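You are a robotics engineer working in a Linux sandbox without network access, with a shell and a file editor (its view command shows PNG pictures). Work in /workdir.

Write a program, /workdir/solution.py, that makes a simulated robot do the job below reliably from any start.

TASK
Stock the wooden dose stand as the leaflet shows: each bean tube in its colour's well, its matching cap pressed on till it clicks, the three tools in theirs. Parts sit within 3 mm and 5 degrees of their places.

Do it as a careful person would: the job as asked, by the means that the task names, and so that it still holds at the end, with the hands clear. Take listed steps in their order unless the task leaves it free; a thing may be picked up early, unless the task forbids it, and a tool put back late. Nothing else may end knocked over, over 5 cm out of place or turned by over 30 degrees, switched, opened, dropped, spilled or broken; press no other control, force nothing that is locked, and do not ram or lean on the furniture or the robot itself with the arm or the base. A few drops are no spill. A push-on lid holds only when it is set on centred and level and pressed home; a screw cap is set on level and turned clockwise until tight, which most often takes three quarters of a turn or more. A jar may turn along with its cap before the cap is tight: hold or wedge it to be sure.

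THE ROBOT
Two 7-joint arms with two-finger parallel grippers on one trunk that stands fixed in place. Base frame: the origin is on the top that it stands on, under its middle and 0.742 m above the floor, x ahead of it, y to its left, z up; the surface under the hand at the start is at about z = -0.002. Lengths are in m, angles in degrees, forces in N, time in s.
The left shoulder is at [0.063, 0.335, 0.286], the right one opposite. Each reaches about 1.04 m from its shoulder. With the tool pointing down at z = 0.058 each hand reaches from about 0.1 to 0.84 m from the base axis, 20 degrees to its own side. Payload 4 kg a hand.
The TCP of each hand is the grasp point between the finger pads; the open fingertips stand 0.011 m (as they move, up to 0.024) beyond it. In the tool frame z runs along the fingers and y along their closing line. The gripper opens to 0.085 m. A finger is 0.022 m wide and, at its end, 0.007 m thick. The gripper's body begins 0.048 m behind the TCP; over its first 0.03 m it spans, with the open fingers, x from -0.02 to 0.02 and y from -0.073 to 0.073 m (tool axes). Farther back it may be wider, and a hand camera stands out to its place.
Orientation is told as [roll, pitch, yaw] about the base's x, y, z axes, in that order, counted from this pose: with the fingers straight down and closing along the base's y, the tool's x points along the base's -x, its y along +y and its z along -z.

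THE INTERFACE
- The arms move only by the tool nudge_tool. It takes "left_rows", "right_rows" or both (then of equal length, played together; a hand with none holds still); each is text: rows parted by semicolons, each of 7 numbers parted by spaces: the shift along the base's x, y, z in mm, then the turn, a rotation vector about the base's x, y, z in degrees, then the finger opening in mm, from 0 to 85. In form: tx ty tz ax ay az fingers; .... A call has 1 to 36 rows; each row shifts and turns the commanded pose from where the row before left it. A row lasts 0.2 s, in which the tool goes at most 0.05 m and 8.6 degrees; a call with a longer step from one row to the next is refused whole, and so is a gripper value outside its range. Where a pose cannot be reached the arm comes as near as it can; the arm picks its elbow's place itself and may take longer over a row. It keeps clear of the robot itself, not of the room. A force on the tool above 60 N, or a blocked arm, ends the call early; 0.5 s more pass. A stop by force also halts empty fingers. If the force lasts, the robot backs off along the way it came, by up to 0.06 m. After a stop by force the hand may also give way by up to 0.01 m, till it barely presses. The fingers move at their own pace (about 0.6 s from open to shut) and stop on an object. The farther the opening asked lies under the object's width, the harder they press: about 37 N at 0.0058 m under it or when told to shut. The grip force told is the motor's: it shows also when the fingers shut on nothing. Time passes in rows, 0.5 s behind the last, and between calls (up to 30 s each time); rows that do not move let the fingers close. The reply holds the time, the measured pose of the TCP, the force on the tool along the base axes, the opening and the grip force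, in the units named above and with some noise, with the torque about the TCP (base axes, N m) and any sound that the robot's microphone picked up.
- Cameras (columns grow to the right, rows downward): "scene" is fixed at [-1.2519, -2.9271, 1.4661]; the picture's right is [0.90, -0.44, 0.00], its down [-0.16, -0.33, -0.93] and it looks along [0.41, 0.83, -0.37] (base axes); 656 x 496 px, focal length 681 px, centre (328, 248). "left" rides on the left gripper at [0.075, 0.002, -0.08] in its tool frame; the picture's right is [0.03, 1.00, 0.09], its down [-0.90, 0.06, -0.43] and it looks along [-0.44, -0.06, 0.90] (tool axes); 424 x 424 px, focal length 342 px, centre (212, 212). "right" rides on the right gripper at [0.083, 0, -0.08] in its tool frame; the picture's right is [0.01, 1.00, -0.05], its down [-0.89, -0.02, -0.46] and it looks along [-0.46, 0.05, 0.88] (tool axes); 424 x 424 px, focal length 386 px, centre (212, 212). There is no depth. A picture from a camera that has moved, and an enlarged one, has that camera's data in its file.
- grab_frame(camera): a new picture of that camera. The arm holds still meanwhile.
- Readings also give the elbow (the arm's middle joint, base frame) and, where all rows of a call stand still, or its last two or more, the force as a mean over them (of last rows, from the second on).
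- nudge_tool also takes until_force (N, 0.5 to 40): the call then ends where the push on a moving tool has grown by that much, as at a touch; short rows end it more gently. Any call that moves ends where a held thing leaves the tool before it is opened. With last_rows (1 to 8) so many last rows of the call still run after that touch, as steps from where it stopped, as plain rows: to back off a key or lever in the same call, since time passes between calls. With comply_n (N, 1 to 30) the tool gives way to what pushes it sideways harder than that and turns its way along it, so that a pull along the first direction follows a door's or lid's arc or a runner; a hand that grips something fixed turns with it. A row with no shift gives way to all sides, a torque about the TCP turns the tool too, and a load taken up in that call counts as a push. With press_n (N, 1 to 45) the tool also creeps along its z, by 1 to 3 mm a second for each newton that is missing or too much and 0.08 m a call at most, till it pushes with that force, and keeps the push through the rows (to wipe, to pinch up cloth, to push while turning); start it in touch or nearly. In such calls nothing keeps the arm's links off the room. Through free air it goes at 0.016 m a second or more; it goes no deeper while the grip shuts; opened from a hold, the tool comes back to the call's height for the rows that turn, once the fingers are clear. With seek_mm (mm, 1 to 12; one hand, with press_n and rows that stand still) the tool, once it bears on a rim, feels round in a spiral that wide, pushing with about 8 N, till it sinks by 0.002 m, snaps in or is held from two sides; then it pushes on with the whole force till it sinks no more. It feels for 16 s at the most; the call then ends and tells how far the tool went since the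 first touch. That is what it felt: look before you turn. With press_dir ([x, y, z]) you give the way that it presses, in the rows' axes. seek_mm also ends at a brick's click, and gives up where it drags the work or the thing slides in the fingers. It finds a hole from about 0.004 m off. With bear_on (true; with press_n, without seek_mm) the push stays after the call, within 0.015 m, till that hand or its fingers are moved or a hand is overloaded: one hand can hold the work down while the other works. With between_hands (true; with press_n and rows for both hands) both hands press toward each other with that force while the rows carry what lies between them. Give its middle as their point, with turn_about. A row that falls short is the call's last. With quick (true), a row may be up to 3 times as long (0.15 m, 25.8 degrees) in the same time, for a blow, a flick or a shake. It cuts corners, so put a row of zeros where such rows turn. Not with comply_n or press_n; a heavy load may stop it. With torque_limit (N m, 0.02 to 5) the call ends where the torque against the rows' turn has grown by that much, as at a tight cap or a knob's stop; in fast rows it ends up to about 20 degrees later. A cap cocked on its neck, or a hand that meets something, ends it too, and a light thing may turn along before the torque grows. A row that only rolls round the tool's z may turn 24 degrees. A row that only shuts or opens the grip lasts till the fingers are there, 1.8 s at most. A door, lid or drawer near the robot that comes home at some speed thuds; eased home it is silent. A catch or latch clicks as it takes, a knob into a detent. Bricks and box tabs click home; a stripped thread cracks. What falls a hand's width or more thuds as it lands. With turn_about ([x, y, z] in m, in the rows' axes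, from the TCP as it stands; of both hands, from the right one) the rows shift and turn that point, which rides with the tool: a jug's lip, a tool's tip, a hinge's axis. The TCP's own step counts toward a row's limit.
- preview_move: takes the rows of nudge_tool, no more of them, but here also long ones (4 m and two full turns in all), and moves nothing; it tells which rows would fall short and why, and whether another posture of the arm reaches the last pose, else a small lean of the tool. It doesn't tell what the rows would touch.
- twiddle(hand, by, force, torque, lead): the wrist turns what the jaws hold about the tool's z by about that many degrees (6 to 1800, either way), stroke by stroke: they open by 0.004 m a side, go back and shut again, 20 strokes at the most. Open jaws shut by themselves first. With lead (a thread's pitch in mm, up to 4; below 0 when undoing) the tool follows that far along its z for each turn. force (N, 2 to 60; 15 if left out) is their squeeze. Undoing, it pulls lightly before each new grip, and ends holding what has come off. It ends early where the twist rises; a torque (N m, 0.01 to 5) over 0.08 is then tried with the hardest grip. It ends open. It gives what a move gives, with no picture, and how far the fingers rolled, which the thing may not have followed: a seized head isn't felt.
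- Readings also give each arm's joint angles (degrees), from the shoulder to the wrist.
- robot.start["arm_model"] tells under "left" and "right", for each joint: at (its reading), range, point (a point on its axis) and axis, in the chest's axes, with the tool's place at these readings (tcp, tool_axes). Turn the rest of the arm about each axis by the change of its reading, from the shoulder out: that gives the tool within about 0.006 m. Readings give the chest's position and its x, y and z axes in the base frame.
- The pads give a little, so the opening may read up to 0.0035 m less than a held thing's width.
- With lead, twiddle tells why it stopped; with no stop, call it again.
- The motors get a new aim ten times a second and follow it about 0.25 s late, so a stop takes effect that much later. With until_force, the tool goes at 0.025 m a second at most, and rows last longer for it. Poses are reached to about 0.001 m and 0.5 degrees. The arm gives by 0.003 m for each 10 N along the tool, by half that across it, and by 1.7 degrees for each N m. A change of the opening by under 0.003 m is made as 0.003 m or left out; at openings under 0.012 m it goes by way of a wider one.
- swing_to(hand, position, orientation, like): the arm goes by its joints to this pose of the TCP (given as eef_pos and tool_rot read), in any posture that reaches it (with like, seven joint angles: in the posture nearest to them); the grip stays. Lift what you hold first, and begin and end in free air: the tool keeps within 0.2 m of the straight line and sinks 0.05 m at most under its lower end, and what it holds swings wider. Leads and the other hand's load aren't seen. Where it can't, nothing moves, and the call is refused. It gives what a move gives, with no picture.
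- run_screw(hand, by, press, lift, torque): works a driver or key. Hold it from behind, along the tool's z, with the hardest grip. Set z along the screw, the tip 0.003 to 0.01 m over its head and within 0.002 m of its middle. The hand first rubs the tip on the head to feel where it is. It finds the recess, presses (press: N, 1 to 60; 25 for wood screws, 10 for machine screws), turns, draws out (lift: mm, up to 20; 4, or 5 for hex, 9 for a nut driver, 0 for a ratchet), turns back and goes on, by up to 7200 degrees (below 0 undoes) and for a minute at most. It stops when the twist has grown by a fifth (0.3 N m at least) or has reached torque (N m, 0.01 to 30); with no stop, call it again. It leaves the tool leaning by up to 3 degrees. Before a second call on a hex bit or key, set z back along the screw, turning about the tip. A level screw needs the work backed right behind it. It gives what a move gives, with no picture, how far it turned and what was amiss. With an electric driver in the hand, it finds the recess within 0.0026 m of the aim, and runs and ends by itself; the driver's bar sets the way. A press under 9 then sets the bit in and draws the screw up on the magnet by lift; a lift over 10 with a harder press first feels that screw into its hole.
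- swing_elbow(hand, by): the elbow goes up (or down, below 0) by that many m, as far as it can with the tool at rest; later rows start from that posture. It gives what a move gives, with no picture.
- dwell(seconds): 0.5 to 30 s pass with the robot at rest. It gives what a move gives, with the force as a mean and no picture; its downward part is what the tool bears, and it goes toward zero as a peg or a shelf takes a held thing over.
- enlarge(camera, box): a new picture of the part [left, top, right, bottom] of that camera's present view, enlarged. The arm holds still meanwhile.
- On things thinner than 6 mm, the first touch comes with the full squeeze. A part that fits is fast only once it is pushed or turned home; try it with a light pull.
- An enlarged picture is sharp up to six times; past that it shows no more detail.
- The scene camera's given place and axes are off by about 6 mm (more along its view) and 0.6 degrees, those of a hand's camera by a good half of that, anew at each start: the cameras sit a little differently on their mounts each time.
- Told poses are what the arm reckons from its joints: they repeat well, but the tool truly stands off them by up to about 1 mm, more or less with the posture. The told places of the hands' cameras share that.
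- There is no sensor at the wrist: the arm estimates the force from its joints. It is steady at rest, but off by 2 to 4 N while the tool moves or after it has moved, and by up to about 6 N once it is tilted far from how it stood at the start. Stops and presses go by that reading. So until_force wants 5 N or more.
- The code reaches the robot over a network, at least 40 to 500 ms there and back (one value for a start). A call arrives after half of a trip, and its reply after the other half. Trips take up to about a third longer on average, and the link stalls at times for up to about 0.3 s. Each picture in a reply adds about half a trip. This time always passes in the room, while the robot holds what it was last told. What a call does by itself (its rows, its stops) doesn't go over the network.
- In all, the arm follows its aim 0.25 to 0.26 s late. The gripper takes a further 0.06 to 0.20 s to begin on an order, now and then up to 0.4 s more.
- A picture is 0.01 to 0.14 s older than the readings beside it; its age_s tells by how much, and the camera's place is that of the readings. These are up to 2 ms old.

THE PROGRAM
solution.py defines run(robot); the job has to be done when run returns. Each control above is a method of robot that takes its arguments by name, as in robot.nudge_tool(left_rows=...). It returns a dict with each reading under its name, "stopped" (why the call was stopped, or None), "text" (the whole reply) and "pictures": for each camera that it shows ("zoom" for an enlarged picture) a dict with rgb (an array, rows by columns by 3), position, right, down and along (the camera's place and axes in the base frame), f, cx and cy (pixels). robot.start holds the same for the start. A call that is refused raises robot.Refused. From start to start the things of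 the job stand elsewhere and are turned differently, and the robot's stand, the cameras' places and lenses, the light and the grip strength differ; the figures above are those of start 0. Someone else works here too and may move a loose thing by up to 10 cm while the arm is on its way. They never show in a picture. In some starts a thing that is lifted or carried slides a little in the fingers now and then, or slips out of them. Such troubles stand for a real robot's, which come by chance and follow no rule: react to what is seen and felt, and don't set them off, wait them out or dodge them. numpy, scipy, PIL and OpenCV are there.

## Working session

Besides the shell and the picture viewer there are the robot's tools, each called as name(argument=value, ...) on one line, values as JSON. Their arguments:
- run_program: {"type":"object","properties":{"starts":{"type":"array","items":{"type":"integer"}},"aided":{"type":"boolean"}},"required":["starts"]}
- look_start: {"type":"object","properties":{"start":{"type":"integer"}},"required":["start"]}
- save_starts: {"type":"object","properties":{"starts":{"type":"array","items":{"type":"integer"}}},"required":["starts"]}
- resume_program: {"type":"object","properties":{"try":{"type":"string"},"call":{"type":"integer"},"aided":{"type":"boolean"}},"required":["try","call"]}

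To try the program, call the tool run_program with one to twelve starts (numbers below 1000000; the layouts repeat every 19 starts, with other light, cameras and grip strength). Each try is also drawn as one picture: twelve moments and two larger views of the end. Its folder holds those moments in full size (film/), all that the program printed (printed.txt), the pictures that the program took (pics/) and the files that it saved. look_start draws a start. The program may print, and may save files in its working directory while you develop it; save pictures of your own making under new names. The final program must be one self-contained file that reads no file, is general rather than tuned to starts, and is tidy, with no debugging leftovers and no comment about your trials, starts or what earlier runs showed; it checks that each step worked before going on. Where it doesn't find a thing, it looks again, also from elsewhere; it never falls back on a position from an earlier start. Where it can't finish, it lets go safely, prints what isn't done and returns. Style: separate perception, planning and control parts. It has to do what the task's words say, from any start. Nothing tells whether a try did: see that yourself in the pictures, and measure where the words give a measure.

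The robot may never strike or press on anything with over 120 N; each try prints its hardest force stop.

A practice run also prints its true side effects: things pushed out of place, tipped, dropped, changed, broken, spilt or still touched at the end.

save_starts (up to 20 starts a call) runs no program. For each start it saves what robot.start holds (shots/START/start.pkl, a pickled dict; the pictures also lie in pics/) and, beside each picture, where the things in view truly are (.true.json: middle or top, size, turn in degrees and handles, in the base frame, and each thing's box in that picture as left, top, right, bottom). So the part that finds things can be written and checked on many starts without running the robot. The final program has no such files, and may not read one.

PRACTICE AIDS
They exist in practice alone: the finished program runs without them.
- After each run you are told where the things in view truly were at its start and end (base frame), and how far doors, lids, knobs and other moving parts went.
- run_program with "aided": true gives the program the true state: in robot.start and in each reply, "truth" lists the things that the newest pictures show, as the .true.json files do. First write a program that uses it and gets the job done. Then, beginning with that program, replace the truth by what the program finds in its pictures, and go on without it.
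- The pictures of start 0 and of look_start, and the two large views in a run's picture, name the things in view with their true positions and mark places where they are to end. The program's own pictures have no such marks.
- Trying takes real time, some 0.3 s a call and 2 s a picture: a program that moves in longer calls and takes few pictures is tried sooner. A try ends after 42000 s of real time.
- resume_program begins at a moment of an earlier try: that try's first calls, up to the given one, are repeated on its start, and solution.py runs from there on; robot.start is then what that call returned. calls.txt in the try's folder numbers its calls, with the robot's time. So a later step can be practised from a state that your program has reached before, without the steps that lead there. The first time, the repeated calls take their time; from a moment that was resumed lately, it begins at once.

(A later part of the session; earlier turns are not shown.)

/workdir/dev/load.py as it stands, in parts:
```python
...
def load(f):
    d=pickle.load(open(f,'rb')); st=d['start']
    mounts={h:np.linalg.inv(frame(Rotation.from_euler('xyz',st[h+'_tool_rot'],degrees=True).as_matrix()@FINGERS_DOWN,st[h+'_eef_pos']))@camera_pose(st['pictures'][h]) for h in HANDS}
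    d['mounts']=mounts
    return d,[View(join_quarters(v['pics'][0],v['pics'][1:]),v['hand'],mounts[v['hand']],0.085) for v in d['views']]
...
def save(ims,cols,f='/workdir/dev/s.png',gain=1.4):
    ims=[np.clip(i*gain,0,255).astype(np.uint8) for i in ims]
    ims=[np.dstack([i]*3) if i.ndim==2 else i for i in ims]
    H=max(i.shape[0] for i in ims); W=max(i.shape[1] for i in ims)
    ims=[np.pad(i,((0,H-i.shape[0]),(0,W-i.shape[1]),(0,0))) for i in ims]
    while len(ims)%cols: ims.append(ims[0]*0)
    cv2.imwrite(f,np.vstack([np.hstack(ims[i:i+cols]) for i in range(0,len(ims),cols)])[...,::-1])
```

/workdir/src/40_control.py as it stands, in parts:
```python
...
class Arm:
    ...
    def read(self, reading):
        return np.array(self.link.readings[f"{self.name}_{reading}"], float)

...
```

```bash
cd /workdir && cat src/10_geometry.py src/15_kit.py src/20_perception.py
```

```text
"""Stock the dose stand with its bean tubes, their caps and the three tools.

The file has five parts: geometry and the shapes of the kit, perception, planning, control, and
the job that ties them together. Lengths are in metres and angles in radians; poses are 4 x 4
matrices in the base frame, and most functions take stacks of them.
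"""
import itertools
from dataclasses import dataclass, field, replace
from functools import cached_property, lru_cache

import cv2
import numpy as np
from scipy import ndimage
from scipy.optimize import least_squares, linear_sum_assignment
from scipy.spatial import cKDTree
from scipy.spatial.transform import Rotation

# ==================================================================================================
# Geometry
# ==================================================================================================

MM = 0.001
DEG = np.pi / 180
UP = np.array([0.0, 0.0, 1.0])
FINGERS_DOWN = np.diag([-1.0, 1.0, -1.0])
HANDS = ("left", "right")


def norm(vectors):
    return np.sqrt(dot(vectors, vectors))


def dot(first, second):
    return np.einsum("...i,...i->...", first, second)


def unit(vectors):
    return vectors / np.maximum(norm(vectors), 1e-9)[..., None]


def wrap(angle):
    return (angle + np.pi) % (2 * np.pi) - np.pi


def heading(angle):
    """The level unit vector at this angle from the base's x."""
    return np.stack([np.cos(angle), np.sin(angle), np.zeros_like(angle)], axis=-1)


def bearing(vectors):
    return np.arctan2(vectors[..., 1], vectors[..., 0])


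def angle_between(first, second):
    return np.arccos(np.clip(dot(unit(first), unit(second)), -1, 1))


def lattice(*axes):
    """All combinations of the given values, one to a row."""
    return np.stack(np.meshgrid(*axes, indexing="ij"), axis=-1).reshape(-1, len(axes))


def frame(rotation=np.eye(3), position=(0.0, 0.0, 0.0)):
    position = np.asarray(position, float)
    pose = np.zeros(np.broadcast_shapes(rotation.shape[:-2], position.shape[:-1]) + (4, 4))
    pose[..., :3, :3] = rotation
    pose[..., :3, 3] = position
    pose[..., 3, 3] = 1
    return pose


def turned(yaw, pitch=0.0):
    """The rotation by a pitch about y and then a yaw about z."""
    yaw, pitch = np.broadcast_arrays(yaw, pitch)
    angles = np.stack([pitch, yaw], axis=-1).reshape(-1, 2)
    return Rotation.from_euler("yz", angles).as_matrix().reshape(yaw.shape + (3, 3))


def tool_pose(position, yaw, tilt=0.0):
    """A tool pose with a level closing line; the camera looks along the heading of the yaw."""
    return frame(turned(yaw, tilt) @ FINGERS_DOWN, position)


def yaw_and_tilt(pose):
    yaw = bearing(pose[..., :3, 1]) - np.pi / 2
    fingers = pose[..., :3, 2]
    return yaw, np.arctan2(-dot(fingers, heading(yaw)), -fingers[..., 2])


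def shifted(pose, shift):
    return frame(position=shift) @ pose


def transform(pose, points):
    return points @ np.swapaxes(pose[..., :3, :3], -1, -2) + pose[..., None, :3, 3]


def rotation_between(start, end):
    """The rotation vector, in base axes, that turns one pose into the other."""
    return Rotation.from_matrix(end[:3, :3] @ start[:3, :3].T).as_rotvec()


@dataclass
class Rod:
    """A solid cylinder between two points."""
    start: np.ndarray
    end: np.ndarray
    radius: float

    def distance(self, points):
        axis = unit(self.end - self.start)
        offset = points - (self.start + self.end) / 2
        along = offset @ axis
        across = np.sqrt(np.maximum(dot(offset, offset) - along ** 2, 0)) - self.radius
        beyond = np.abs(along) - norm(self.end - self.start) / 2
        return (np.hypot(np.maximum(across, 0), np.maximum(beyond, 0))
                + np.minimum(np.maximum(across, beyond), 0))


@dataclass
class Block:
    """A solid box between two corners, given in the frame of its pose."""
    pose: np.ndarray
    low: tuple
    high: tuple

    def distance(self, points):
        local = (points - self.pose[:3, 3]) @ self.pose[:3, :3]
        beyond = np.maximum(np.subtract(self.low, local), np.subtract(local, self.high))
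        return norm(np.maximum(beyond, 0)) + np.minimum(beyond.max(axis=-1), 0)

    def points(self, step=np.inf):
        """Points on the surface, at most this far apart; by default the corners."""
        counts = np.maximum(np.ceil(np.subtract(self.high, self.low) / step), 1).astype(int)
        share = lattice(*(np.linspace(0, 1, count + 1) for count in counts))
        share = share[((share == 0) | (share == 1)).any(axis=1)]
        return transform(self.pose, self.low + share * np.subtract(self.high, self.low))


class Cloud:
    """Things of unknown shape, as the points that they fill."""

    def __init__(self, points, radius):
        self.tree = cKDTree(points)
        self.radius = radius

    def distance(self, points):
        return self.tree.query(points, distance_upper_bound=0.12)[0] - self.radius


def finger_reach(opening):
    """How far the fingertips stand beyond the TCP; they swing forward on links as they shut."""
    return np.sqrt(0.0571 ** 2 - (opening / 2 - 0.0049) ** 2) - 0.0327


def finger_blocks(opening):
    """The pads, finger ends and links of both fingers, in the tool frame."""
    tip, pad = finger_reach(opening), opening / 2
    knuckle, root = np.array([0, pad + 0.031, tip - 0.045]), np.array([0, 0.070, -0.070])
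    link = unit(root - knuckle)
    link_pose = frame(np.column_stack([[1, 0, 0], link, np.cross([1, 0, 0], link)]), knuckle)
    blocks = []
    for side in (frame(), frame(turned(np.pi))):
        blocks += [
            Block(side, (-0.011, pad, tip - 0.007), (0.011, pad + 0.0075, tip)),
            Block(side, (-0.0115, pad, tip - 0.040), (0.0115, pad + 0.0145, tip - 0.007)),
            Block(side, (-0.018, pad, tip - 0.060), (0.018, pad + 0.028, tip - 0.041)),
            Block(side @ link_pose, (-0.016, 0, -0.014), (0.016, norm(root - knuckle), 0)),
        ]
    return blocks


# ==================================================================================================
# The kit, at its nominal size; the true size is measured on the stand
# ==================================================================================================

@dataclass(frozen=True)
class Shape:
    """A round part: sections (material, bottom, top, lower radius, upper radius) in mm."""
    name: str
    sections: tuple

    @cached_property
    def profile(self):
        return np.array([section[1:] for section in self.sections]) * MM

    @cached_property
    def materials(self):
        return [section[0] for section in self.sections]

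    @cached_property
    def height(self):
        return self.profile[:, 1].max()

    @cached_property
    def radius(self):
        return self.profile[:, 2:].max()


TUBE = Shape("tube", (("glass", 0, 45, 13.3, 13.3), ("beans", 3, 45, 11, 11),
                      ("colour", 45, 72, 13.5, 13.5), ("beans", 72, 91, 11, 11),
                      ("glass", 72, 100.5, 13.3, 13.3)))
CAP = Shape("cap", (("colour", 0, 16.3, 16.6, 16.6),))
MISTER = Shape("mister", (("metal", 0, 56.5, 8.6, 8.6), ("metal", 56.5, 67.5, 7.2, 7.2),
                          ("black", 67.5, 80.4, 5.6, 5.6)))
BRUSH = Shape("brush", (("wood", 0, 69, 6.05, 6.05), ("metal", 69, 80.5, 6.6, 6.6),
                        ("black", 80.5, 106, 6.2, 8.4)))
FUNNEL = Shape("funnel", (("metal", 0, 21, 11.05, 11.05), ("metal", 21, 36, 11.05, 24),
                          ("metal", 36, 48, 24, 24)))

STAND_SIZE = np.array([0.134, 0.287, 0.0412])
WELLS = lattice([0.0317, -0.0317], 0.0548 * np.arange(2, -3, -1), [0.0])
WELL_RADII = np.array([14.1] * 7 + [9.1, 6.7, 12.0]) * MM
RINGED_WELLS = 7
RING_RADII = (0.01475, 0.0207)


@dataclass
class Stand:
    """The dose stand: the middle of its top, with x toward the back row."""
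    pose: np.ndarray
    scale: float = 1.0

    @property
    def wells(self):
        return transform(self.pose, WELLS * self.scale)

    @property
    def table_height(self):
        return self.pose[2, 3] - STAND_SIZE[2] * self.scale

    @property
    def block(self):
        size = STAND_SIZE * self.scale
        return Block(self.pose, size * (-0.5, -0.5, -1), size * (0.5, 0.5, 0))


@dataclass
class Part:
    """A part where it was last seen: the middle of its foot, and its axis from foot to top."""
    shape: Shape
    scale: float
    foot: np.ndarray
    axis: np.ndarray
    well: int = -1

    def at(self, height):
        """The point on the axis at this nominal height."""
        return self.foot + height * self.scale * self.axis

    @property
    def middle(self):
        return self.at(self.shape.height / 2)

    def moved(self, pose):
        return replace(self, foot=pose[:3, :3] @ self.foot + pose[:3, 3],
                       axis=pose[:3, :3] @ self.axis)


# ==================================================================================================
# Perception
# ==================================================================================================

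def sample(image, pixels):
    """The image's values at these pixels, interpolated; zero outside of it."""
    flat = pixels.reshape(-1, 2).astype(np.float32)
    padded = np.vstack([flat, np.zeros((1024 - len(flat) % 1024, 2), np.float32)])
    values = cv2.remap(image, padded.reshape(-1, 1024, 2), None, cv2.INTER_LINEAR)
    values = values.reshape((-1,) + image.shape[2:])[:len(flat)]
    return values.reshape(pixels.shape[:-1] + image.shape[2:])


def blur(image, sigma):
    return cv2.GaussianBlur(image, (0, 0), sigma)


def ramp(values, low, high):
    """Zero at low, one at high, and level beyond them."""
    return np.clip((values - low) / (high - low), 0, 1)


def camera_pose(picture):
    axes = np.column_stack([picture["right"], picture["down"], picture["along"]])
    return frame(Rotation.from_matrix(axes).as_matrix(), picture["position"])


def join_quarters(whole, quarters):
    """One picture of double size from four enlarged quarters, each exposed like the whole."""
    rgb = cv2.resize(whole["rgb"], None, fx=2, fy=2).astype(np.float32)
    height, width = whole["rgb"].shape[:2]
    for (row, column), quarter in zip(itertools.product((0, height), (0, width)), quarters):
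        tile = rgb[row:row + height, column:column + width]
        tile[:] = quarter["rgb"] * np.median((tile + 1) / (quarter["rgb"] + 1.0), axis=(0, 1))
    return {**whole, "rgb": rgb, **{key: 2 * whole[key] for key in ("f", "cx", "cy")}}


class View:
    """A picture from a hand's camera, and where the camera was."""

    def __init__(self, picture, hand, mount, opening):
        self.hand = hand
        self.rgb = np.asarray(picture["rgb"], np.float32)
        self.focal = picture["f"]
        self.centre = np.array([picture["cx"], picture["cy"]]) - 0.5
        self.told = self.pose = camera_pose(picture)
        self.open = np.zeros(self.rgb.shape[:2], np.float32)
        self.open[3:-3, 3:-3] = 1
        for block in finger_blocks(opening):
            corners = self.project(transform(self.told @ np.linalg.inv(mount), block.points()))
            cv2.fillConvexPoly(self.open, cv2.convexHull(corners.astype(np.int32)), 0)

    @property
    def eye(self):
        return self.pose[:3, 3]

    def project(self, points):
        local = (points - self.eye) @ self.pose[:3, :3]
        return self.centre + self.focal * local[..., :2] / np.maximum(local[..., 2:], 0.01)

    def rays(self, pixels):
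        plane = (pixels - self.centre) / self.focal
        return unit(np.concatenate([plane, np.ones_like(plane[..., :1])], -1) @ self.pose[:3, :3].T)

    def pixel_size(self, point):
        return max((point - self.eye) @ self.pose[:3, 2], 0.01) / self.focal

    def shows(self, points):
        return sample(self.open, self.project(points)) > 0.99

    def colours(self, points):
        return sample(self.rgb, self.project(points))

    @cached_property
    def log_rgb(self):
        return np.log(blur(self.rgb, 0.7) + 25)

    @cached_property
    def edge_field(self):
        """At each pixel the doubled direction across the edge there, as long as it is distinct."""
        smooth = blur(self.log_rgb, 0.8)
        gx, gy = (cv2.Sobel(smooth, -1, *order, scale=1 / 8) for order in ((1, 0), (0, 1)))
        xx, xy, yy = (blur(dot(a, b), 1.3) for a, b in ((gx, gx), (gx, gy), (gy, gy)))
        floor = 0.012 ** 2 + 3 * np.median(xx + yy)
        return np.dstack([xx - yy, 2 * xy]) / (xx + yy + floor)[..., None]

    def edge_support(self, points, tangents):
        """From -1 to 1: how well an edge runs along each tangent."""
        pixels = self.project(points)
        u, v = np.moveaxis(unit(self.project(points + MM * tangents) - pixels), -1, 0)
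        return dot(sample(self.edge_field, pixels), np.stack([v * v - u * u, -2 * u * v], -1))

    def edge_offsets(self, points, tangents, window):
        """The direction across each expected edge, how far off it is seen, and how distinctly."""
        across = unit(np.cross(tangents, points - self.eye))
        pixel = self.pixel_size(points.mean(axis=0))
        steps = np.linspace(-1, 1, 41) * max(window, 2.5 * pixel)
        lines = points[:, None] + steps[:, None] * across[:, None]
        values = sum(sample(self.log_rgb, self.project(lines + slide * pixel * tangents[:, None]))
                     for slide in (-2, -1, 0, 1, 2)) / 5
        sigma = max(1.0, 0.5 * pixel / (steps[1] - steps[0]))
        slope = norm(ndimage.gaussian_filter1d(values, sigma, 1, order=1, mode="nearest"))
        contrast = slope * max(sigma, 1.4 * pixel / (steps[1] - steps[0])) * 2.5
        peaks = slope == ndimage.maximum_filter1d(slope, 3, 1)
        peaks[:, [0, 1, -2, -1]] = False
        merit = peaks * contrast / (contrast + 0.25) * np.exp(-(steps / steps[-1]) ** 2)
        best, rows = merit.argmax(axis=1), np.arange(len(points))
        distinct = ramp(contrast[rows, best], 0.03, 0.3) * peaks[rows, best]
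        return across, steps[best], distinct * self.shows(lines[rows, best])
```

```bash
cd /workdir && cat src/21_stand.py src/30_planning.py src/40_control.py
```

```text
def robust_step(jacobian, offsets, weights, tolerance, spread, taken):
    """The parameter step that explains the offsets; all steps together stay near the spread."""
    step = np.zeros(jacobian.shape[1])
    for widening in (4, 2, 1, 1):
        trust = weights / (1 + ((offsets - jacobian @ step) / (tolerance * widening)) ** 2)
        weighted = jacobian.T * trust / MM ** 2
        step = np.linalg.solve(weighted @ jacobian + np.diag(spread ** -2.0),
                               weighted @ offsets - taken / spread ** 2)
    return step


def overlay(views, points):
    """The median colour of these points over the views that show them; NaN where none does."""
    layers = np.sort([np.where(view.shows(points)[..., None], view.colours(points), np.nan)
                      for view in views], axis=0)
    middle = np.isfinite(layers).sum(axis=0, keepdims=True) // 2
    return np.take_along_axis(layers, middle, axis=0)[0]


def level_grid(area, step, height):
    xs, ys = (np.arange(low, high + step / 2, step) for low, high in area)
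    return lattice(xs, ys, [height]).reshape(len(xs), len(ys), 3)


WORK_AREA = ((-0.04, 0.8), (-0.6, 0.62))


def find_stand(views):
    """Matches the pattern of dark wells on the table as seen from above; None if there is none."""
    step = 2.5 * MM
    grid = level_grid(WORK_AREA, step, STAND_SIZE[2] - 4 * MM)
    above = overlay(views, grid).max(axis=-1)
    above = np.log(np.nan_to_num(above, nan=np.nanmedian(above)) + 15)
    above -= blur(above, 6)
    patch = level_grid(((-0.15, 0.15),) * 2, step, 0.0)
    best, stand = 0.45, None
    for yaw in np.arange(-180, 180, 2) * DEG:
        gaps = norm(patch[:, :, None] - WELLS @ turned(yaw).T) - WELL_RADII
        pattern = ramp(gaps.min(axis=-1), -step, step).astype(np.float32)
        pattern -= blur(pattern, 6)
        match = cv2.filter2D(above, -1, pattern)
        energy = cv2.filter2D(above ** 2, -1, (gaps.min(axis=-1) < 0.02).astype(np.float32))
        match /= np.sqrt((np.maximum(energy, 0) + 10) * np.sum(pattern ** 2))
        if match.max() > best:
            best = match.max()
            stand = Stand(frame(turned(yaw), grid.reshape(-1, 3)[match.argmax()]))
    return stand


def well_edges(stand, view, window, hidden_by=()):
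    """Measures the edges of the rings and of the plain wells in one view."""
    circles = [(well, radius) for well in range(RINGED_WELLS) for radius in RING_RADII]
    circles += [(well, WELL_RADII[well]) for well in range(RINGED_WELLS, len(WELLS))]
    around = heading(np.arange(0, 360, 7.5) * DEG)
    points = np.vstack([stand.wells[well] + radius * stand.scale * around
                        for well, radius in circles])
    tangents = np.tile(np.cross(UP, around), (len(circles), 1))
    across, offsets, weights = view.edge_offsets(points, tangents, window)
    return points, across, offsets, weights


def stand_jacobian(stand, points, across):
    """How edges move with the stand's x, y, yaw, height and size."""
    lever = points - stand.pose[:3, 3]
    return np.column_stack([across[:, :2], np.cross(lever, across)[:, 2], across[:, 2],
                            dot(lever, across)])


def stepped_stand(stand, x, y, yaw, height, growth=0.0):
    return Stand(frame(turned(yaw) @ stand.pose[:3, :3], stand.pose[:3, 3] + (x, y, height)),
                 stand.scale * (1 + growth))


def calibrate(views, stand):
    """Fits the stand and each camera's error to all views; corrects the views' poses."""
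    spread = np.r_[0.02, 0.02, 0.1, 0.02, 0.05, np.tile([3 * MM] * 3 + [0.4 * DEG] * 3, 2)]
    taken = np.zeros(len(spread))
    views = [view for view in views if view.shows(stand.wells).sum() >= 3]
    for window in np.array([7, 6, 5, 4, 3, 3, 2, 2]) * MM:
        rows = []
        for view in views:
            points, across, offsets, weights = well_edges(stand, view, window)
            camera = np.zeros((len(points), len(HANDS), 2, 3))
            motion = np.stack([across, np.cross(points - view.eye, across)], axis=1)
            camera[:, HANDS.index(view.hand)] = -motion @ view.pose[:3, :3]
            rows.append(np.column_stack([stand_jacobian(stand, points, across),
                                         camera.reshape(len(points), -1), offsets, weights]))
        rows = np.vstack(rows)
        step = robust_step(rows[:, :-2], rows[:, -2], rows[:, -1] / 5, window / 3, spread, taken)
        taken += step
        stand = stepped_stand(stand, *step[:5])
        errors = {hand: frame(Rotation.from_rotvec(error[3:]).as_matrix(), error[:3])
                  for hand, error in zip(HANDS, taken[5:].reshape(-1, 6))}
        for view in views:
            view.pose = view.told @ errors[view.hand]
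    return stand, errors


# ==================================================================================================
# Planning
# ==================================================================================================

FULL_OPENING = 0.085
ROW_SHIFT = 0.042
ROW_TURN = 8 * DEG

MAST = (
    Rod(np.zeros(3), 0.085 * UP, 0.052),
    Block(frame(), (-0.12, -0.026, 0.08), (0.072, 0.036, 0.105)),
    Rod(np.array([-0.005, 0.0, 0.1]), np.array([-0.2, 0.01, 0.78]), 0.025),
)


@dataclass
class Hull:
    """Balls in the tool frame that stand for the hand and for what it holds."""
    centres: np.ndarray
    radii: np.ndarray

    def __add__(self, other):
        return Hull(np.vstack([self.centres, other.centres]), np.hstack([self.radii, other.radii]))

    @staticmethod
    def around(points, radius):
        return Hull(points, np.full(len(points), radius))


@lru_cache(maxsize=None)
def hand_hull(opening):
    tool = frame()
    palm = Block(tool, (-0.02, -0.04, -0.1), (0.02, 0.04, -0.048))
    connector = Block(tool, (-0.055, -0.02, -0.125), (-0.03, 0.02, -0.082))
    camera = Block(tool, (0.063, -0.024, -0.12), (0.106, 0.024, -0.076))
    wrist_camera = Block(tool, (0.04, -0.046, -0.175), (0.08, 0.046, -0.13))
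    hull = Hull.around(np.outer([-0.125, -0.15, -0.18, -0.21, -0.24], UP), 0.048)
    hull += Hull.around(np.outer([-0.275, -0.31], UP), 0.062)
    for block in (palm, connector, camera, wrist_camera):
        hull += Hull.around(block.points(0.025), 5 * MM)
    for block, step in zip(finger_blocks(opening), itertools.cycle((0.008, 0.017, 0.02, 0.02))):
        hull += Hull.around(block.points(step), step / 8)
    return hull


def clearance(points, radii, obstacles):
    """The least gap between any ball and any obstacle, for each stack of balls."""
    return np.min([(obstacle.distance(points) - radii).min(axis=-1) for obstacle in obstacles], 0)


class Reach:
    """What one arm can do with its elbow up."""

    def __init__(self, model, chest):
        joints = np.array(model["point"]) + chest
        self.foot = joints[0] * (1, 1, 0)
        self.shoulder = self.foot + joints[1, 2] * UP
        self.upper_arm = norm(joints[3] - joints[1])
        self.forearm = norm(joints[5] - joints[3])
        self.hand = norm(np.array(model["tcp"]) + chest - joints[5])
        self.limits = np.array(model["range"])[:, 1] * DEG
        self.swivel_sign = np.sign(model["axis"][0][2])
        self.roll_sign = np.sign(np.dot(model["axis"][6], model["tool_axes"][2]))
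        self.column = (Rod(self.foot, self.shoulder, 0.05),
                       Rod(self.shoulder - 0.07 * UP, self.shoulder + 0.05 * UP, 0.07),
                       Block(frame(position=self.foot), (-0.05, -0.05, 0), (0.05, 0.05, 0.002)))

    def wrist(self, poses):
        return poses[..., :3, 3] - self.hand * poses[..., :3, 2]

    def elbow(self, poses):
        line = self.wrist(poses) - self.shoulder
        span = norm(line)
        along = (span ** 2 + self.upper_arm ** 2 - self.forearm ** 2) / (2 * span)
        rise = np.sqrt(np.maximum(self.upper_arm ** 2 - along ** 2, 0))
        line = unit(line)
        return (self.shoulder + along[..., None] * line
                + rise[..., None] * unit(UP - line[..., 2:] * line))

    def shoulder_angles(self, pose):
        direction, upper_arm = bearing(self.wrist(pose) - self.foot), self.elbow(pose) - self.shoulder
        lean = np.arctan2(upper_arm @ heading(direction), upper_arm[2])
        return np.array([self.swivel_sign * direction, lean, 0.0])

    def slack(self, poses):
        """The angle left before a joint comes near its end or the wrist near its straight pose."""
        wrist, elbow, fingers = self.wrist(poses), self.elbow(poses), poses[..., :3, 2]
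        line = wrist - self.shoulder
        cosine = dot(line, line) - self.upper_arm ** 2 - self.forearm ** 2
        elbow_bend = np.arccos(np.clip(cosine / (2 * self.upper_arm * self.forearm), -1, 1))
        wrist_bend = angle_between(wrist - elbow, fingers)
        wrist_axis = np.cross(wrist - elbow, fingers)
        return np.min([
            self.limits[3] - 2 * DEG - elbow_bend, elbow_bend - 25 * DEG,
            self.limits[5] - 5 * DEG - wrist_bend, wrist_bend - 14 * DEG,
            135 * DEG - angle_between(wrist_axis, np.cross(UP, line)),
            self.limits[6] - 12 * DEG - angle_between(-wrist_axis, poses[..., :3, 1]),
            angle_between(line, UP) - 20 * DEG], axis=0)

    def clearance(self, poses, hull, obstacles):
        """The least gap of the hand, its load and the forearm to the obstacles."""
        wrist, elbow = self.wrist(poses)[..., None, :], self.elbow(poses)[..., None, :]
        forearm = wrist + np.linspace(0.2, 1, 5)[:, None] * (elbow - wrist)
        hand = clearance(transform(poses, hull.centres), hull.radii, [*obstacles, *self.column])
        return np.minimum(hand, clearance(forearm, 0.06, obstacles))

    def body(self, pose, elbow):
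        """The arm as an obstacle to the other one."""
        wrist, fingers = self.wrist(pose), pose[:3, 2]
        return [*self.column, Rod(self.shoulder, elbow, 0.08), Rod(elbow, wrist, 0.08),
                Rod(wrist - 0.06 * fingers, pose[:3, 3] + 0.03 * fingers, 0.08),
                Block(pose, (0, -0.06, -0.19), (0.12, 0.06, -0.06))]

    def coordinates(self, pose, roll=np.pi):
        """Bearing and radius of the wrist, height of the TCP, roll (nearest to this) and tilt."""
        offset = self.wrist(pose) - self.foot
        yaw, tilt = yaw_and_tilt(pose)
        roll = roll + wrap(yaw - bearing(offset) - roll)
        return np.stack([bearing(offset), norm(offset[..., :2]), pose[..., 2, 3], roll, tilt], -1)

    def pose(self, coordinates):
        direction, radius, height, roll, tilt = np.moveaxis(coordinates, -1, 0)
        pose = tool_pose(self.foot + radius[..., None] * heading(direction), direction + roll, tilt)
        pose[..., :2, 3] += self.hand * pose[..., :2, 2]
        pose[..., 2, 3] = height
        return pose

    def sweep(self, corners):
        """Poses a row apart along a polygon in the arm's coordinates, eased in and out."""
        poses = []
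        for start, end in zip(corners, corners[1:]):
            fine = self.pose(np.linspace(start, end, 9))
            rows = 8 * max(max(norm(b[:3, 3] - a[:3, 3]) / ROW_SHIFT,
                               norm(rotation_between(a, b)) / ROW_TURN)
                           for a, b in zip(fine, fine[1:]))
            if rows > 0.01 or not poses:
                poses.extend(self.pose(start + eased(rows)[:, None] * (end - start)))
        return np.array(poses)


def eased(rows):
    """Shares of a way that is so many full rows long, with a half step at either end."""
    steps = np.r_[0.5, np.ones(max(int(np.ceil(rows)) - 1, 0)), 0.5]
    return np.cumsum(steps) / steps.sum()


def plan_route(reach, start, goal, hull, obstacles):
    """Poses that lead clear of everything between two sets of arm coordinates, or None."""
    ends = reach.pose(np.array([start, goal]))
    end_gaps = reach.clearance(ends, hull, obstacles)
    least_slack = min(0.0, reach.slack(ends).min() - 2 * DEG)

    def is_free(poses):
        if reach.slack(poses).min() < least_slack:
            return False
        away = norm(poses[:, None, :2, 3] - ends[:, :2, 3])
        wanted = np.minimum((end_gaps - 2 * MM + 0.15 * away).min(axis=1), 12 * MM)
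        return np.all(reach.clearance(poses, hull, obstacles) >= wanted)

    def raised(coordinates, height):
        return np.r_[coordinates[:2], max(coordinates[2], height), coordinates[3:]]

    middle, folded = (start + goal) / 2, 0.28
    detours = ([], [np.r_[middle[0], folded, middle[2:]]], [np.r_[start[:3], goal[3:]]],
               [np.r_[goal[:3], start[3:]]], [np.r_[goal[0], start[1], middle[2:]]],
               [np.r_[start[0], goal[1], middle[2:]]],
               [np.r_[start[0], folded, start[2:]], np.r_[goal[0], folded, goal[2:]]])
    inward = -np.sign(reach.foot[1]) * 40 * DEG
    detours += ([np.r_[inward, 0.33, start[2:]], np.r_[inward, 0.33, goal[2:]]],)
    lowest = max(start[2], goal[2])
    for lifts in ((0.0, 0.03, 0.06), (0.1, 0.15, 0.2, 0.26)):
        for detour, lift in itertools.product(detours, lifts):
            corners = [raised(corner, lowest + lift) for corner in (start, *detour, goal)]
            poses = reach.sweep([start, *corners, goal])
            if is_free(poses):
                return poses
    return None


# ==================================================================================================
# Control
# ==================================================================================================

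class Setback(Exception):
    """A step did not work out; the job looks again and tries anew."""


class Link:
    """The robot with its latest readings."""

    def __init__(self, robot):
        self.robot = robot
        self.readings = robot.start

    def call(self, control, **arguments):
        try:
            reply = getattr(self.robot, control)(**arguments)
        except self.robot.Refused as refusal:
            raise Setback(f"{control} was refused: {refusal}") from refusal
        if "time_s" in reply:
            self.readings = reply
        return reply


class Arm:
    """Moves one arm and its fingers."""

    MAX_ROWS = 36

    def __init__(self, link, name):
        self.link = link
        self.name = name
        start = link.robot.start
        self.reach = Reach(start["arm_model"][name], np.array(start["chest position"]))
        self.aim = self.pose
        self.opening = FULL_OPENING

    def read(self, reading):
        return np.array(self.link.readings[f"{self.name}_{reading}"], float)

    @property
    def pose(self):
        rotation = Rotation.from_euler("xyz", self.read("tool_rot"), degrees=True).as_matrix()
        return frame(rotation @ FINGERS_DOWN, self.read("eef_pos"))

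    @property
    def coordinates(self):
        roll = np.pi - self.reach.roll_sign * self.read("joint angles")[6] * DEG
        return self.reach.coordinates(self.aim, roll)

    def rows(self, poses):
        steps = [[*(end[:3, 3] - start[:3, 3]) / MM, *rotation_between(start, end) / DEG,
                  self.opening / MM] for start, end in zip([self.aim, *poses], poses)]
        return ";".join(" ".join(f"{value:.4f}" for value in step) for step in steps)

    def follow(self, poses, **options):
        """Goes through poses a row apart; returns why it stopped early, or None."""
        for first in range(0, len(poses), self.MAX_ROWS):
            batch = poses[first:first + self.MAX_ROWS]
            reply = self.link.call("nudge_tool", **{f"{self.name}_rows": self.rows(batch)},
                                   **options)
            stop = reply["stopped"] or ("out of reach" if "out of reach" in reply["text"] else None)
            self.aim = self.pose if stop else batch[-1]
            if stop:
                return stop
        return None

    def rest(self, rows=2):
        return self.follow([self.aim] * rows)

    def raise_elbow(self):
        """The plans count on an elbow that is up, but it drifts sideways as the hand turns."""
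        joints = self.read("joint angles")
        if norm(self.read("elbow") - self.reach.elbow(self.aim)) < 0.05 and abs(joints[2]) < 45:
            return
        joints[:3] = self.reach.shoulder_angles(self.aim) / DEG
        angles = Rotation.from_matrix(self.aim[:3, :3] @ FINGERS_DOWN).as_euler("xyz", degrees=True)
        self.link.call("swing_to", hand=self.name, position=self.aim[:3, 3].tolist(),
                       orientation=angles.tolist(), like=joints.tolist())
        self.rest(1)
        self.aim = self.pose
```

```bash
cd /workdir && cat dev/ed.py dev/load.py dev/sheet.py dev/survey_run.py dev/lib0.py dev/meas.py
```

```text
import glob
def sub(a,b,f=None):
    fs=[x for x in ([f] if f else sorted(glob.glob('/workdir/src/*.py'))) if a in open(x).read()]
    assert len(fs)==1 and open(fs[0]).read().count(a)==1,('no unique match',a[:80],fs)
    s=open(fs[0]).read(); open(fs[0],'w').write(s.replace(a,b))
def between(a,b,new,f=None):
    """replace from start marker a (inclusive) to marker b (exclusive)"""
    fs=[x for x in ([f] if f else sorted(glob.glob('/workdir/src/*.py'))) if a in open(x).read()]
    assert len(fs)==1 and open(fs[0]).read().count(a)==1,('no unique match',a[:80],fs)
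    s=open(fs[0]).read(); i=s.index(a); j=s.index(b,i+len(a)) if b else len(s)
    open(fs[0],'w').write(s[:i]+new+s[j:])
import glob,pickle,sys,time
for _f in sorted(glob.glob('/workdir/src/*.py')): exec(compile(open(_f).read(),_f,'exec'))
np.set_printoptions(suppress=True,linewidth=200)
def load(f):
    d=pickle.load(open(f,'rb')); st=d['start']
    mounts={h:np.linalg.inv(frame(Rotation.from_euler('xyz',st[h+'_tool_rot'],degrees=True).as_matrix()@FINGERS_DOWN,st[h+'_eef_pos']))@camera_pose(st['pictures'][h]) for h in HANDS}
    d['mounts']=mounts
    return d,[View(join_quarters(v['pics'][0],v['pics'][1:]),v['hand'],mounts[v['hand']],0.085) for v in d['views']]
def mosaic(views,z,step=0.002):
    xs=np.arange(0.85,-0.1,-step); ys=np.arange(0.7,-0.65,-step)
    P=lattice(xs,ys,[z]).reshape(len(xs),len(ys),3)
    A=np.array([np.where(v.shows(P)[...,None],v.colours(P),np.nan) for v in views])
    import warnings; warnings.simplefilter('ignore')
    return np.nan_to_num(np.nanmedian(A,0))
def save(ims,cols,f='/workdir/dev/s.png',gain=1.4):
    ims=[np.clip(i*gain,0,255).astype(np.uint8) for i in ims]
    ims=[np.dstack([i]*3) if i.ndim==2 else i for i in ims]
    H=max(i.shape[0] for i in ims); W=max(i.shape[1] for i in ims)
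    ims=[np.pad(i,((0,H-i.shape[0]),(0,W-i.shape[1]),(0,0))) for i in ims]
    while len(ims)%cols: ims.append(ims[0]*0)
    cv2.imwrite(f,np.vstack([np.hstack(ims[i:i+cols]) for i in range(0,len(ims),cols)])[...,::-1])
import sys,cv2,numpy as np,glob,os
# usage: sheet.py out cols size files...
out,cols,size=sys.argv[1],int(sys.argv[2]),int(sys.argv[3])
ims=[]
for f in sys.argv[4:]:
    rot=f.endswith(':r'); f=f.replace(':r','')
    im=cv2.imread(f)
    if rot: im=im[::-1,::-1]
    k=size/max(im.shape[:2]); im=cv2.resize(im,None,fx=k,fy=k,interpolation=cv2.INTER_AREA if k<1 else cv2.INTER_CUBIC)
    im=np.clip(im*1.4,0,255).astype(np.uint8)
    c=np.zeros((size,size,3),np.uint8); c[:im.shape[0],:im.shape[1]]=im[:size,:size]
    cv2.putText(c,os.path.basename(f)[:-4],(3,14),0,0.5,(0,255,255),1)
    ims.append(c)
while len(ims)%cols: ims.append(ims[0]*0)
cv2.imwrite(out,np.vstack([np.hstack(ims[i:i+cols]) for i in range(0,len(ims),cols)]))
import sys,pickle,time
def run(robot):
    sys.stdout=open('log.txt','w',buffering=1)
    t0=time.time()
    link=Link(robot); arms={h:Arm(link,h) for h in HANDS}; out=[]; truth={}
    def go(a,pose):
        s=a.follow(a.reach.sweep([a.coordinates,a.reach.coordinates(pose)]))
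        e=norm(a.read("elbow") - a.reach.elbow(a.pose)); a.raise_elbow()
        print(a.name,pose[:3,3].round(2),'slack %.0f elbow %.3f %.3f'%(a.reach.slack(pose)/DEG,e,norm(a.read("elbow") - a.reach.elbow(a.pose))),a.read('joint angles'),s)
    def look(a,settle=False):
        for i in range(6 if settle else 1):
            if settle: print('   ',link.readings['time_s'],((a.pose-a.aim)[:3,3]*1000).round(1),(rotation_between(a.aim,a.pose)/DEG).round(2))
            a.rest(1)
        ps=[]
        for box in ([0,0,424,424],[0,0,212,212],[212,0,424,212],[0,212,212,424],[212,212,424,424]):
            r=robot.enlarge(camera=a.name,box=box); ps.append(r['pictures']['zoom'])
            for t in r['truth']: truth[(t['name'],round(t['centre'][0]*100),round(t['centre'][1]*100))]=t
        out.append(dict(hand=a.name,pose=a.pose,pics=ps))
    park={h:tool_pose([0.31,s*0.28,0.40],s*90*DEG) for h,s in zip(HANDS,(1,-1))}
    for h in ('right','left'):
        a=arms[h]; c=a.coordinates; c2=c.copy(); c2[2]=0.38; print(a.follow(a.reach.sweep([c,c2])))
        if h=='left': go(a,tool_pose([0.30,0.16,0.39],90*DEG))
        go(a,park[h])
    for h,s in zip(HANDS,(1,-1)):
        a=arms[h]
        for i,(x,y,z,yaw,tilt) in enumerate([(0.38,0.20,0.42,15,8),(0.45,0.17,0.42,90,8),(0.24,0.14,0.42,90,8),(0.35,0.24,0.42,180,8),(0.59,0.24,0.40,180,5),(0.38,0.18,0.42,265,8),
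                (0.31,0.0,0.24,270,0),(0.30,0.0,0.24,180,-15),(0.31,0.0,0.24,90,15),(0.32,0.0,0.24,0,0)]):
            go(a,tool_pose([x,s*y,z],s*yaw*DEG,tilt*DEG)); look(a)
        go(a,park[h])
    pickle.dump(dict(start=robot.start,views=out,truth=list(truth.values())),open('survey.pkl','wb'))
    print('real',time.time()-t0)
import numpy as np, pickle, time, os
from scipy.spatial.transform import Rotation as Rot
R0=np.diag([-1.,1,-1])
def rpy(r,p,y): return Rot.from_euler('xyz',[r,p,y],degrees=True)
class B:
    def __init__(s,robot):
        s.r=robot; s.last=robot.start; s.w={'left':85,'right':85}; s.pics=[]
    def pos(s,h): return np.array(s.last[h+'_eef_pos'])
    def rot(s,h): return rpy(*s.last[h+'_tool_rot'])
    def rows(s,h,p=None,r=None,w=None,v=45,av=8,tail=0):
        d=np.zeros(3) if p is None else (np.array(p)-s.pos(h))*1000
        a=np.zeros(3) if r is None else (rpy(*r)*s.rot(h).inv()).as_rotvec(degrees=True)
        if w is not None: s.w[h]=w
        n=int(max(1,np.ceil(np.linalg.norm(d)/v),np.ceil(np.linalg.norm(a)/av)))
        return ';'.join([' '.join('%.3f'%x for x in [*(d/n),*(a/n),s.w[h]])]*n+['0 0 0 0 0 0 %.2f'%s.w[h]]*tail)
    def go(s,h,p=None,r=None,w=None,v=45,av=8,tail=0,verbose=False,**k):
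        rows=s.rows(h,p,r,w,v,av,tail)
        t=time.time()
        s.last=s.r.nudge_tool(**{h+'_rows':rows},**k)
        s.show(h,verbose,'go %s %s %s'%(h,None if p is None else np.round(p,4),r))
        return s.last
    def show(s,h,verbose=False,msg=''):
        L=s.last
        print(msg,'->',L['time_s'],L[h+'_eef_pos'],L[h+'_tool_rot'],'F',L[h+'_contact_force'],'w',L[h+'_width'],L[h+'_grip_force'],L[h+'_joint angles'],L['stopped'],list(L['pictures']))
        extra=[l for l in L['text'].split('\n') if not l.startswith(('left_','right_','chest','time_s'))]
        if extra: print('   ',extra)
        if verbose: print(L['text'], list(L))
    def snap(s,c,box=None):
        o=s.r.grab_frame(camera=c) if box is None else s.r.enlarge(camera=c,box=box)
        p=dict(list(o['pictures'].values())[0]); p['read']={k:v for k,v in o.items() if k!='pictures'}; p['cam']=c
        s.pics.append(p); return p
    def save(s): pickle.dump(s.pics,open('pics.pkl','wb'))
def proj(p,X):
    d=np.array(X)-p['position']; z=d@p['along']
    return np.array([p['cx']+p['f']*(d@p['right'])/z,p['cy']+p['f']*(d@p['down'])/z]),z
def boxat(p,X,half):
    (u,v),z=proj(p,X); h=half*p['f']/z; H,W=p['rgb'].shape[:2]
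    u=np.clip(u,h,W-h); v=np.clip(v,h,H-h)
    return [int(round(x)) for x in (u-h,v-h,u+h,v+h)]
import pickle,numpy as np,cv2
def proj(p,X):
    d=np.array(X)-p['position']; z=d@p['along']
    return np.stack([p['cx']+p['f']*(d@p['right'])/z,p['cy']+p['f']*(d@p['down'])/z],-1)-0.5
def rect(p,o,ex,ey,xr,yr,k=3,g=10,gain=1.0,gam=0.6):
    xs=np.arange(xr[0],xr[1],1/k); ys=np.arange(yr[1],yr[0],-1/k)
    X,Y=np.meshgrid(xs,ys)
    P=np.array(o)+X[...,None]*np.array(ex)/1000+Y[...,None]*np.array(ey)/1000
    uv=proj(p,P).astype(np.float32)
    im=cv2.remap(p['rgb'],uv[...,0],uv[...,1],cv2.INTER_CUBIC)
    im=np.clip(255*(im*gain/255.)**gam,0,255).astype(np.uint8)[...,::-1].copy()
    ov=im.copy()
    for x in range(int(np.ceil(xr[0]/g))*g,xr[1],g):
        c=int((x-xr[0])*k); cv2.line(ov,(c,0),(c,9999),(0,255,255) if x%(5*g)==0 else (255,255,0),1)
        if x%(2*g)==0: cv2.putText(im,str(x),(c,10),0,0.35,(0,0,255),1);cv2.putText(ov,str(x),(c,10),0,0.35,(0,0,255),1)
    for y in range(int(np.ceil(yr[0]/g))*g,yr[1],g):
        c=int((yr[1]-y)*k); cv2.line(ov,(0,c),(9999,c),(0,255,255) if y%(5*g)==0 else (255,255,0),1)
        if y%(2*g)==0: cv2.putText(im,str(y),(0,c),0,0.35,(0,0,255),1);cv2.putText(ov,str(y),(0,c),0,0.35,(0,0,255),1)
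    return cv2.addWeighted(im,0.75,ov,0.25,0)
def hcat(ims):
    H=max(i.shape[0] for i in ims)
    return np.hstack([np.pad(i,((0,H-i.shape[0]),(0,2),(0,0))) for i in ims])
def ray(p,u,v):
    d=p['along']+p['right']*(u-p['cx'])/p['f']+p['down']*(v-p['cy'])/p['f']; return d/np.linalg.norm(d)
if __name__=='__main__':
    P=pickle.load(open('runs/006_start0/pics.pkl','rb'))
    ims=[rect(p,[0.2884,0.2412,0.316],[1,0,0],[0,0,1],(-110,90),(-40,170),k=2.5) for p in P[10:12]]
    # mast
    def plane(p,a,b):
        f=lambda q:ray(p,424-q[0]*424/380,424-q[1]*424/380)
        n=np.cross(f(a),f(b)); return n,n@p['position']
    n1,d1=plane(P[12],(217,0),(229,340)); n2,d2=plane(P[13],(174,0),(230,335))
    for z in (0.1,0.2,0.3,0.4,0.5,0.7):
        print(z,np.linalg.solve([n1,n2,[0,0,1]],[d1,d2,z]))
    Q=pickle.load(open('runs/003_start0/pics.pkl','rb'))
    ims.append(rect(Q[-2],[0,0,0.1],[0,-1,0],[1,0,0],(-100,100),(-60,100),k=2.5))
    ims.append(rect(Q[-2],[0,0,0.0],[0,-1,0],[1,0,0],(-100,100),(-60,100),k=2.5))
    cv2.imwrite('dev/s.png',hcat(ims))
    # stand circles
    from scipy.optimize import least_squares
    from scipy.ndimage import map_coordinates,gaussian_filter1d
    for pi in (2,3,7):
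        p=P[pi]
        for row,x in enumerate((0.343,0.281)):
            for c in range(5):
                cen=np.array([x,-0.037+(2-c)*0.055,0.0395])
                uv=proj(p,cen)
                if uv.min()<50 or uv.max()>374: continue
                r0=0.021 if row==0 or c<2 else (0.0095,0.007,0.0115)[c-2]
                out=[]
                for rr0,wins in ((r0,(0.005,0.003,0.001)),)+(((0.0145,(0.002,0.001)),) if r0>0.02 else ()):
                    r=rr0
                    for w in wins:
                        th=np.linspace(0,2*np.pi,90,endpoint=False); t=np.linspace(-w,w,101)
                        D=np.stack([np.cos(th),np.sin(th),0*th],-1)
                        X=cen+D[:,None]*(r+t)[None,:,None]; uv=proj(p,X).astype(np.float32)
                        s=cv2.remap(p['rgb'].astype(np.float32),uv[...,0],uv[...,1],cv2.INTER_LINEAR)
                        g=np.linalg.norm(gaussian_filter1d(s,0.0002/(t[1]-t[0]),axis=1,order=1,mode='nearest'),axis=2)
                        E=X[np.arange(90),g.argmax(1)]
                        f=least_squares(lambda q:np.hypot(E[:,0]-q[0],E[:,1]-q[1])-q[2],[cen[0],cen[1],r],loss='cauchy',f_scale=0.0003,x_scale=0.001,gtol=1e-15).x
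                        cen[:2]=f[:2]; r=f[2]
                    out+=list(np.round(f*1000,2))
                print(pi,row,c,*out)
```

```bash
cd /workdir && cat > /tmp/a.py <<'E'
exec(open('/workdir/dev/load.py').read())
d,views=load('runs/009_start0/survey.pkl')
for t in d['truth']: print(t)
save([cv2.resize(v.rgb,(424,424),interpolation=cv2.INTER_AREA) for v in views],5)
E
rm -f dev/s.png; python3 /tmp/a.py | cut -c1-220
```

```text
{'name': 'bean tube', 'centre': [0.084, 0.156, 0.049], 'size': [0.027, 0.027, 0.101], 'yaw': -40.0, 'tilt': 0, 'foot_top_z': [-0.002, 0.099]}
{'name': 'bean tube', 'centre': [0.433, 0.103, 0.049], 'size': [0.027, 0.027, 0.101], 'yaw': -127.0, 'tilt': 0, 'foot_top_z': [-0.002, 0.099]}
{'name': 'bean tube', 'centre': [0.144, 0.103, 0.049], 'size': [0.027, 0.027, 0.101], 'yaw': -107.0, 'tilt': 0, 'foot_top_z': [-0.002, 0.099]}
{'name': 'bean tube', 'centre': [0.337, 0.326, 0.049], 'size': [0.027, 0.027, 0.101], 'yaw': -142.0, 'tilt': 0, 'foot_top_z': [-0.002, 0.099]}
{'name': 'bean tube', 'centre': [0.407, 0.047, 0.049], 'size': [0.027, 0.027, 0.101], 'yaw': 66.0, 'tilt': 0, 'foot_top_z': [-0.002, 0.099]}
{'name': 'bean tube', 'centre': [0.401, 0.341, 0.049], 'size': [0.027, 0.027, 0.101], 'yaw': -41.0, 'tilt': 0, 'foot_top_z': [-0.002, 0.099]}
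{'name': 'bean tube', 'centre': [0.15, 0.225, 0.049], 'size': [0.027, 0.027, 0.101], 'yaw': -94.0, 'tilt': 0, 'foot_top_z': [-0.002, 0.099]}
{'name': 'bean mister', 'centre': [0.366, 0.229, 0.044], 'size': [0.017, 0.017, 0.08], 'yaw': -144.0, 'tilt': 0, 'foot_top_z': [0.004, 0.085]}
{'name': 'grinder brush', 'centre': [0.469, 0.169, 0.057], 'size': [0.017, 0.017, 0.106], 'yaw': -82.0, 'tilt': 0, 'foot_top_z': [0.004, 0.11]}
{'name': 'dosing funnel', 'centre': [0.586, 0.17, 0.022], 'size': [0.048, 0.048, 0.048], 'yaw': -14.0, 'tilt': 0, 'foot_top_z': [-0.002, 0.046]}
{'name': 'tube cap', 'centre': [0.198, 0.021, 0.007], 'size': [0.033, 0.033, 0.016], 'yaw': -38.0, 'tilt': 0, 'foot_top_z': [-0.002, 0.015]}
{'name': 'tube cap', 'centre': [0.287, -0.25, 0.007], 'size': [0.033, 0.033, 0.016], 'yaw': 60.0, 'tilt': 0, 'foot_top_z': [-0.002, 0.015]}
{'name': 'tube cap', 'centre': [0.348, -0.235, 0.007], 'size': [0.033, 0.033, 0.016], 'yaw': 13.0, 'tilt': 0, 'foot_top_z': [-0.002, 0.015]}
{'name': 'tube cap', 'centre': [0.091, -0.079, 0.007], 'size': [0.033, 0.033, 0.016], 'yaw': 115.0, 'tilt': 0, 'foot_top_z': [-0.002, 0.015]}
{'name': 'tube cap', 'centre': [0.288, -0.322, 0.007], 'size': [0.033, 0.033, 0.016], 'yaw': -112.0, 'tilt': 0, 'foot_top_z': [-0.002, 0.015]}
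{'name': 'copper hopper', 'centre': [0.324, -0.422, 0.031], 'size': [0.09, 0.09, 0.064], 'yaw': -90.0, 'tilt': 0, 'foot_top_z': [-0.002, 0.063]}
{'name': 'tube cap', 'centre': [0.178, -0.078, 0.007], 'size': [0.033, 0.033, 0.016], 'yaw': -97.0, 'tilt': 0, 'foot_top_z': [-0.002, 0.015]}
{'name': 'tube cap', 'centre': [0.363, -0.341, 0.007], 'size': [0.033, 0.033, 0.016], 'yaw': -143.0, 'tilt': 0, 'foot_top_z': [-0.002, 0.015]}
{'name': 'dose stand', 'centre': [0.305, -0.037, 0.019], 'size': [0.287, 0.134, 0.041], 'yaw': -90.0, 'tilt': 0, 'foot_top_z': [-0.002, 0.04]}
{'name': 'tube holder', 'centre': [0.364, 0.203, 0.01], 'size': [0.103, 0.268, 0.023], 'yaw': -94.0, 'tilt': 0, 'foot_top_z': [-0.002, 0.021]}
{'name': 'leaflet', 'centre': [0.582, -0.074, 0.122], 'size': [0.39, 0.179, 0.246], 'yaw': -92.0, 'tilt': 0, 'foot_top_z': [-0.002, 0.245]}
```

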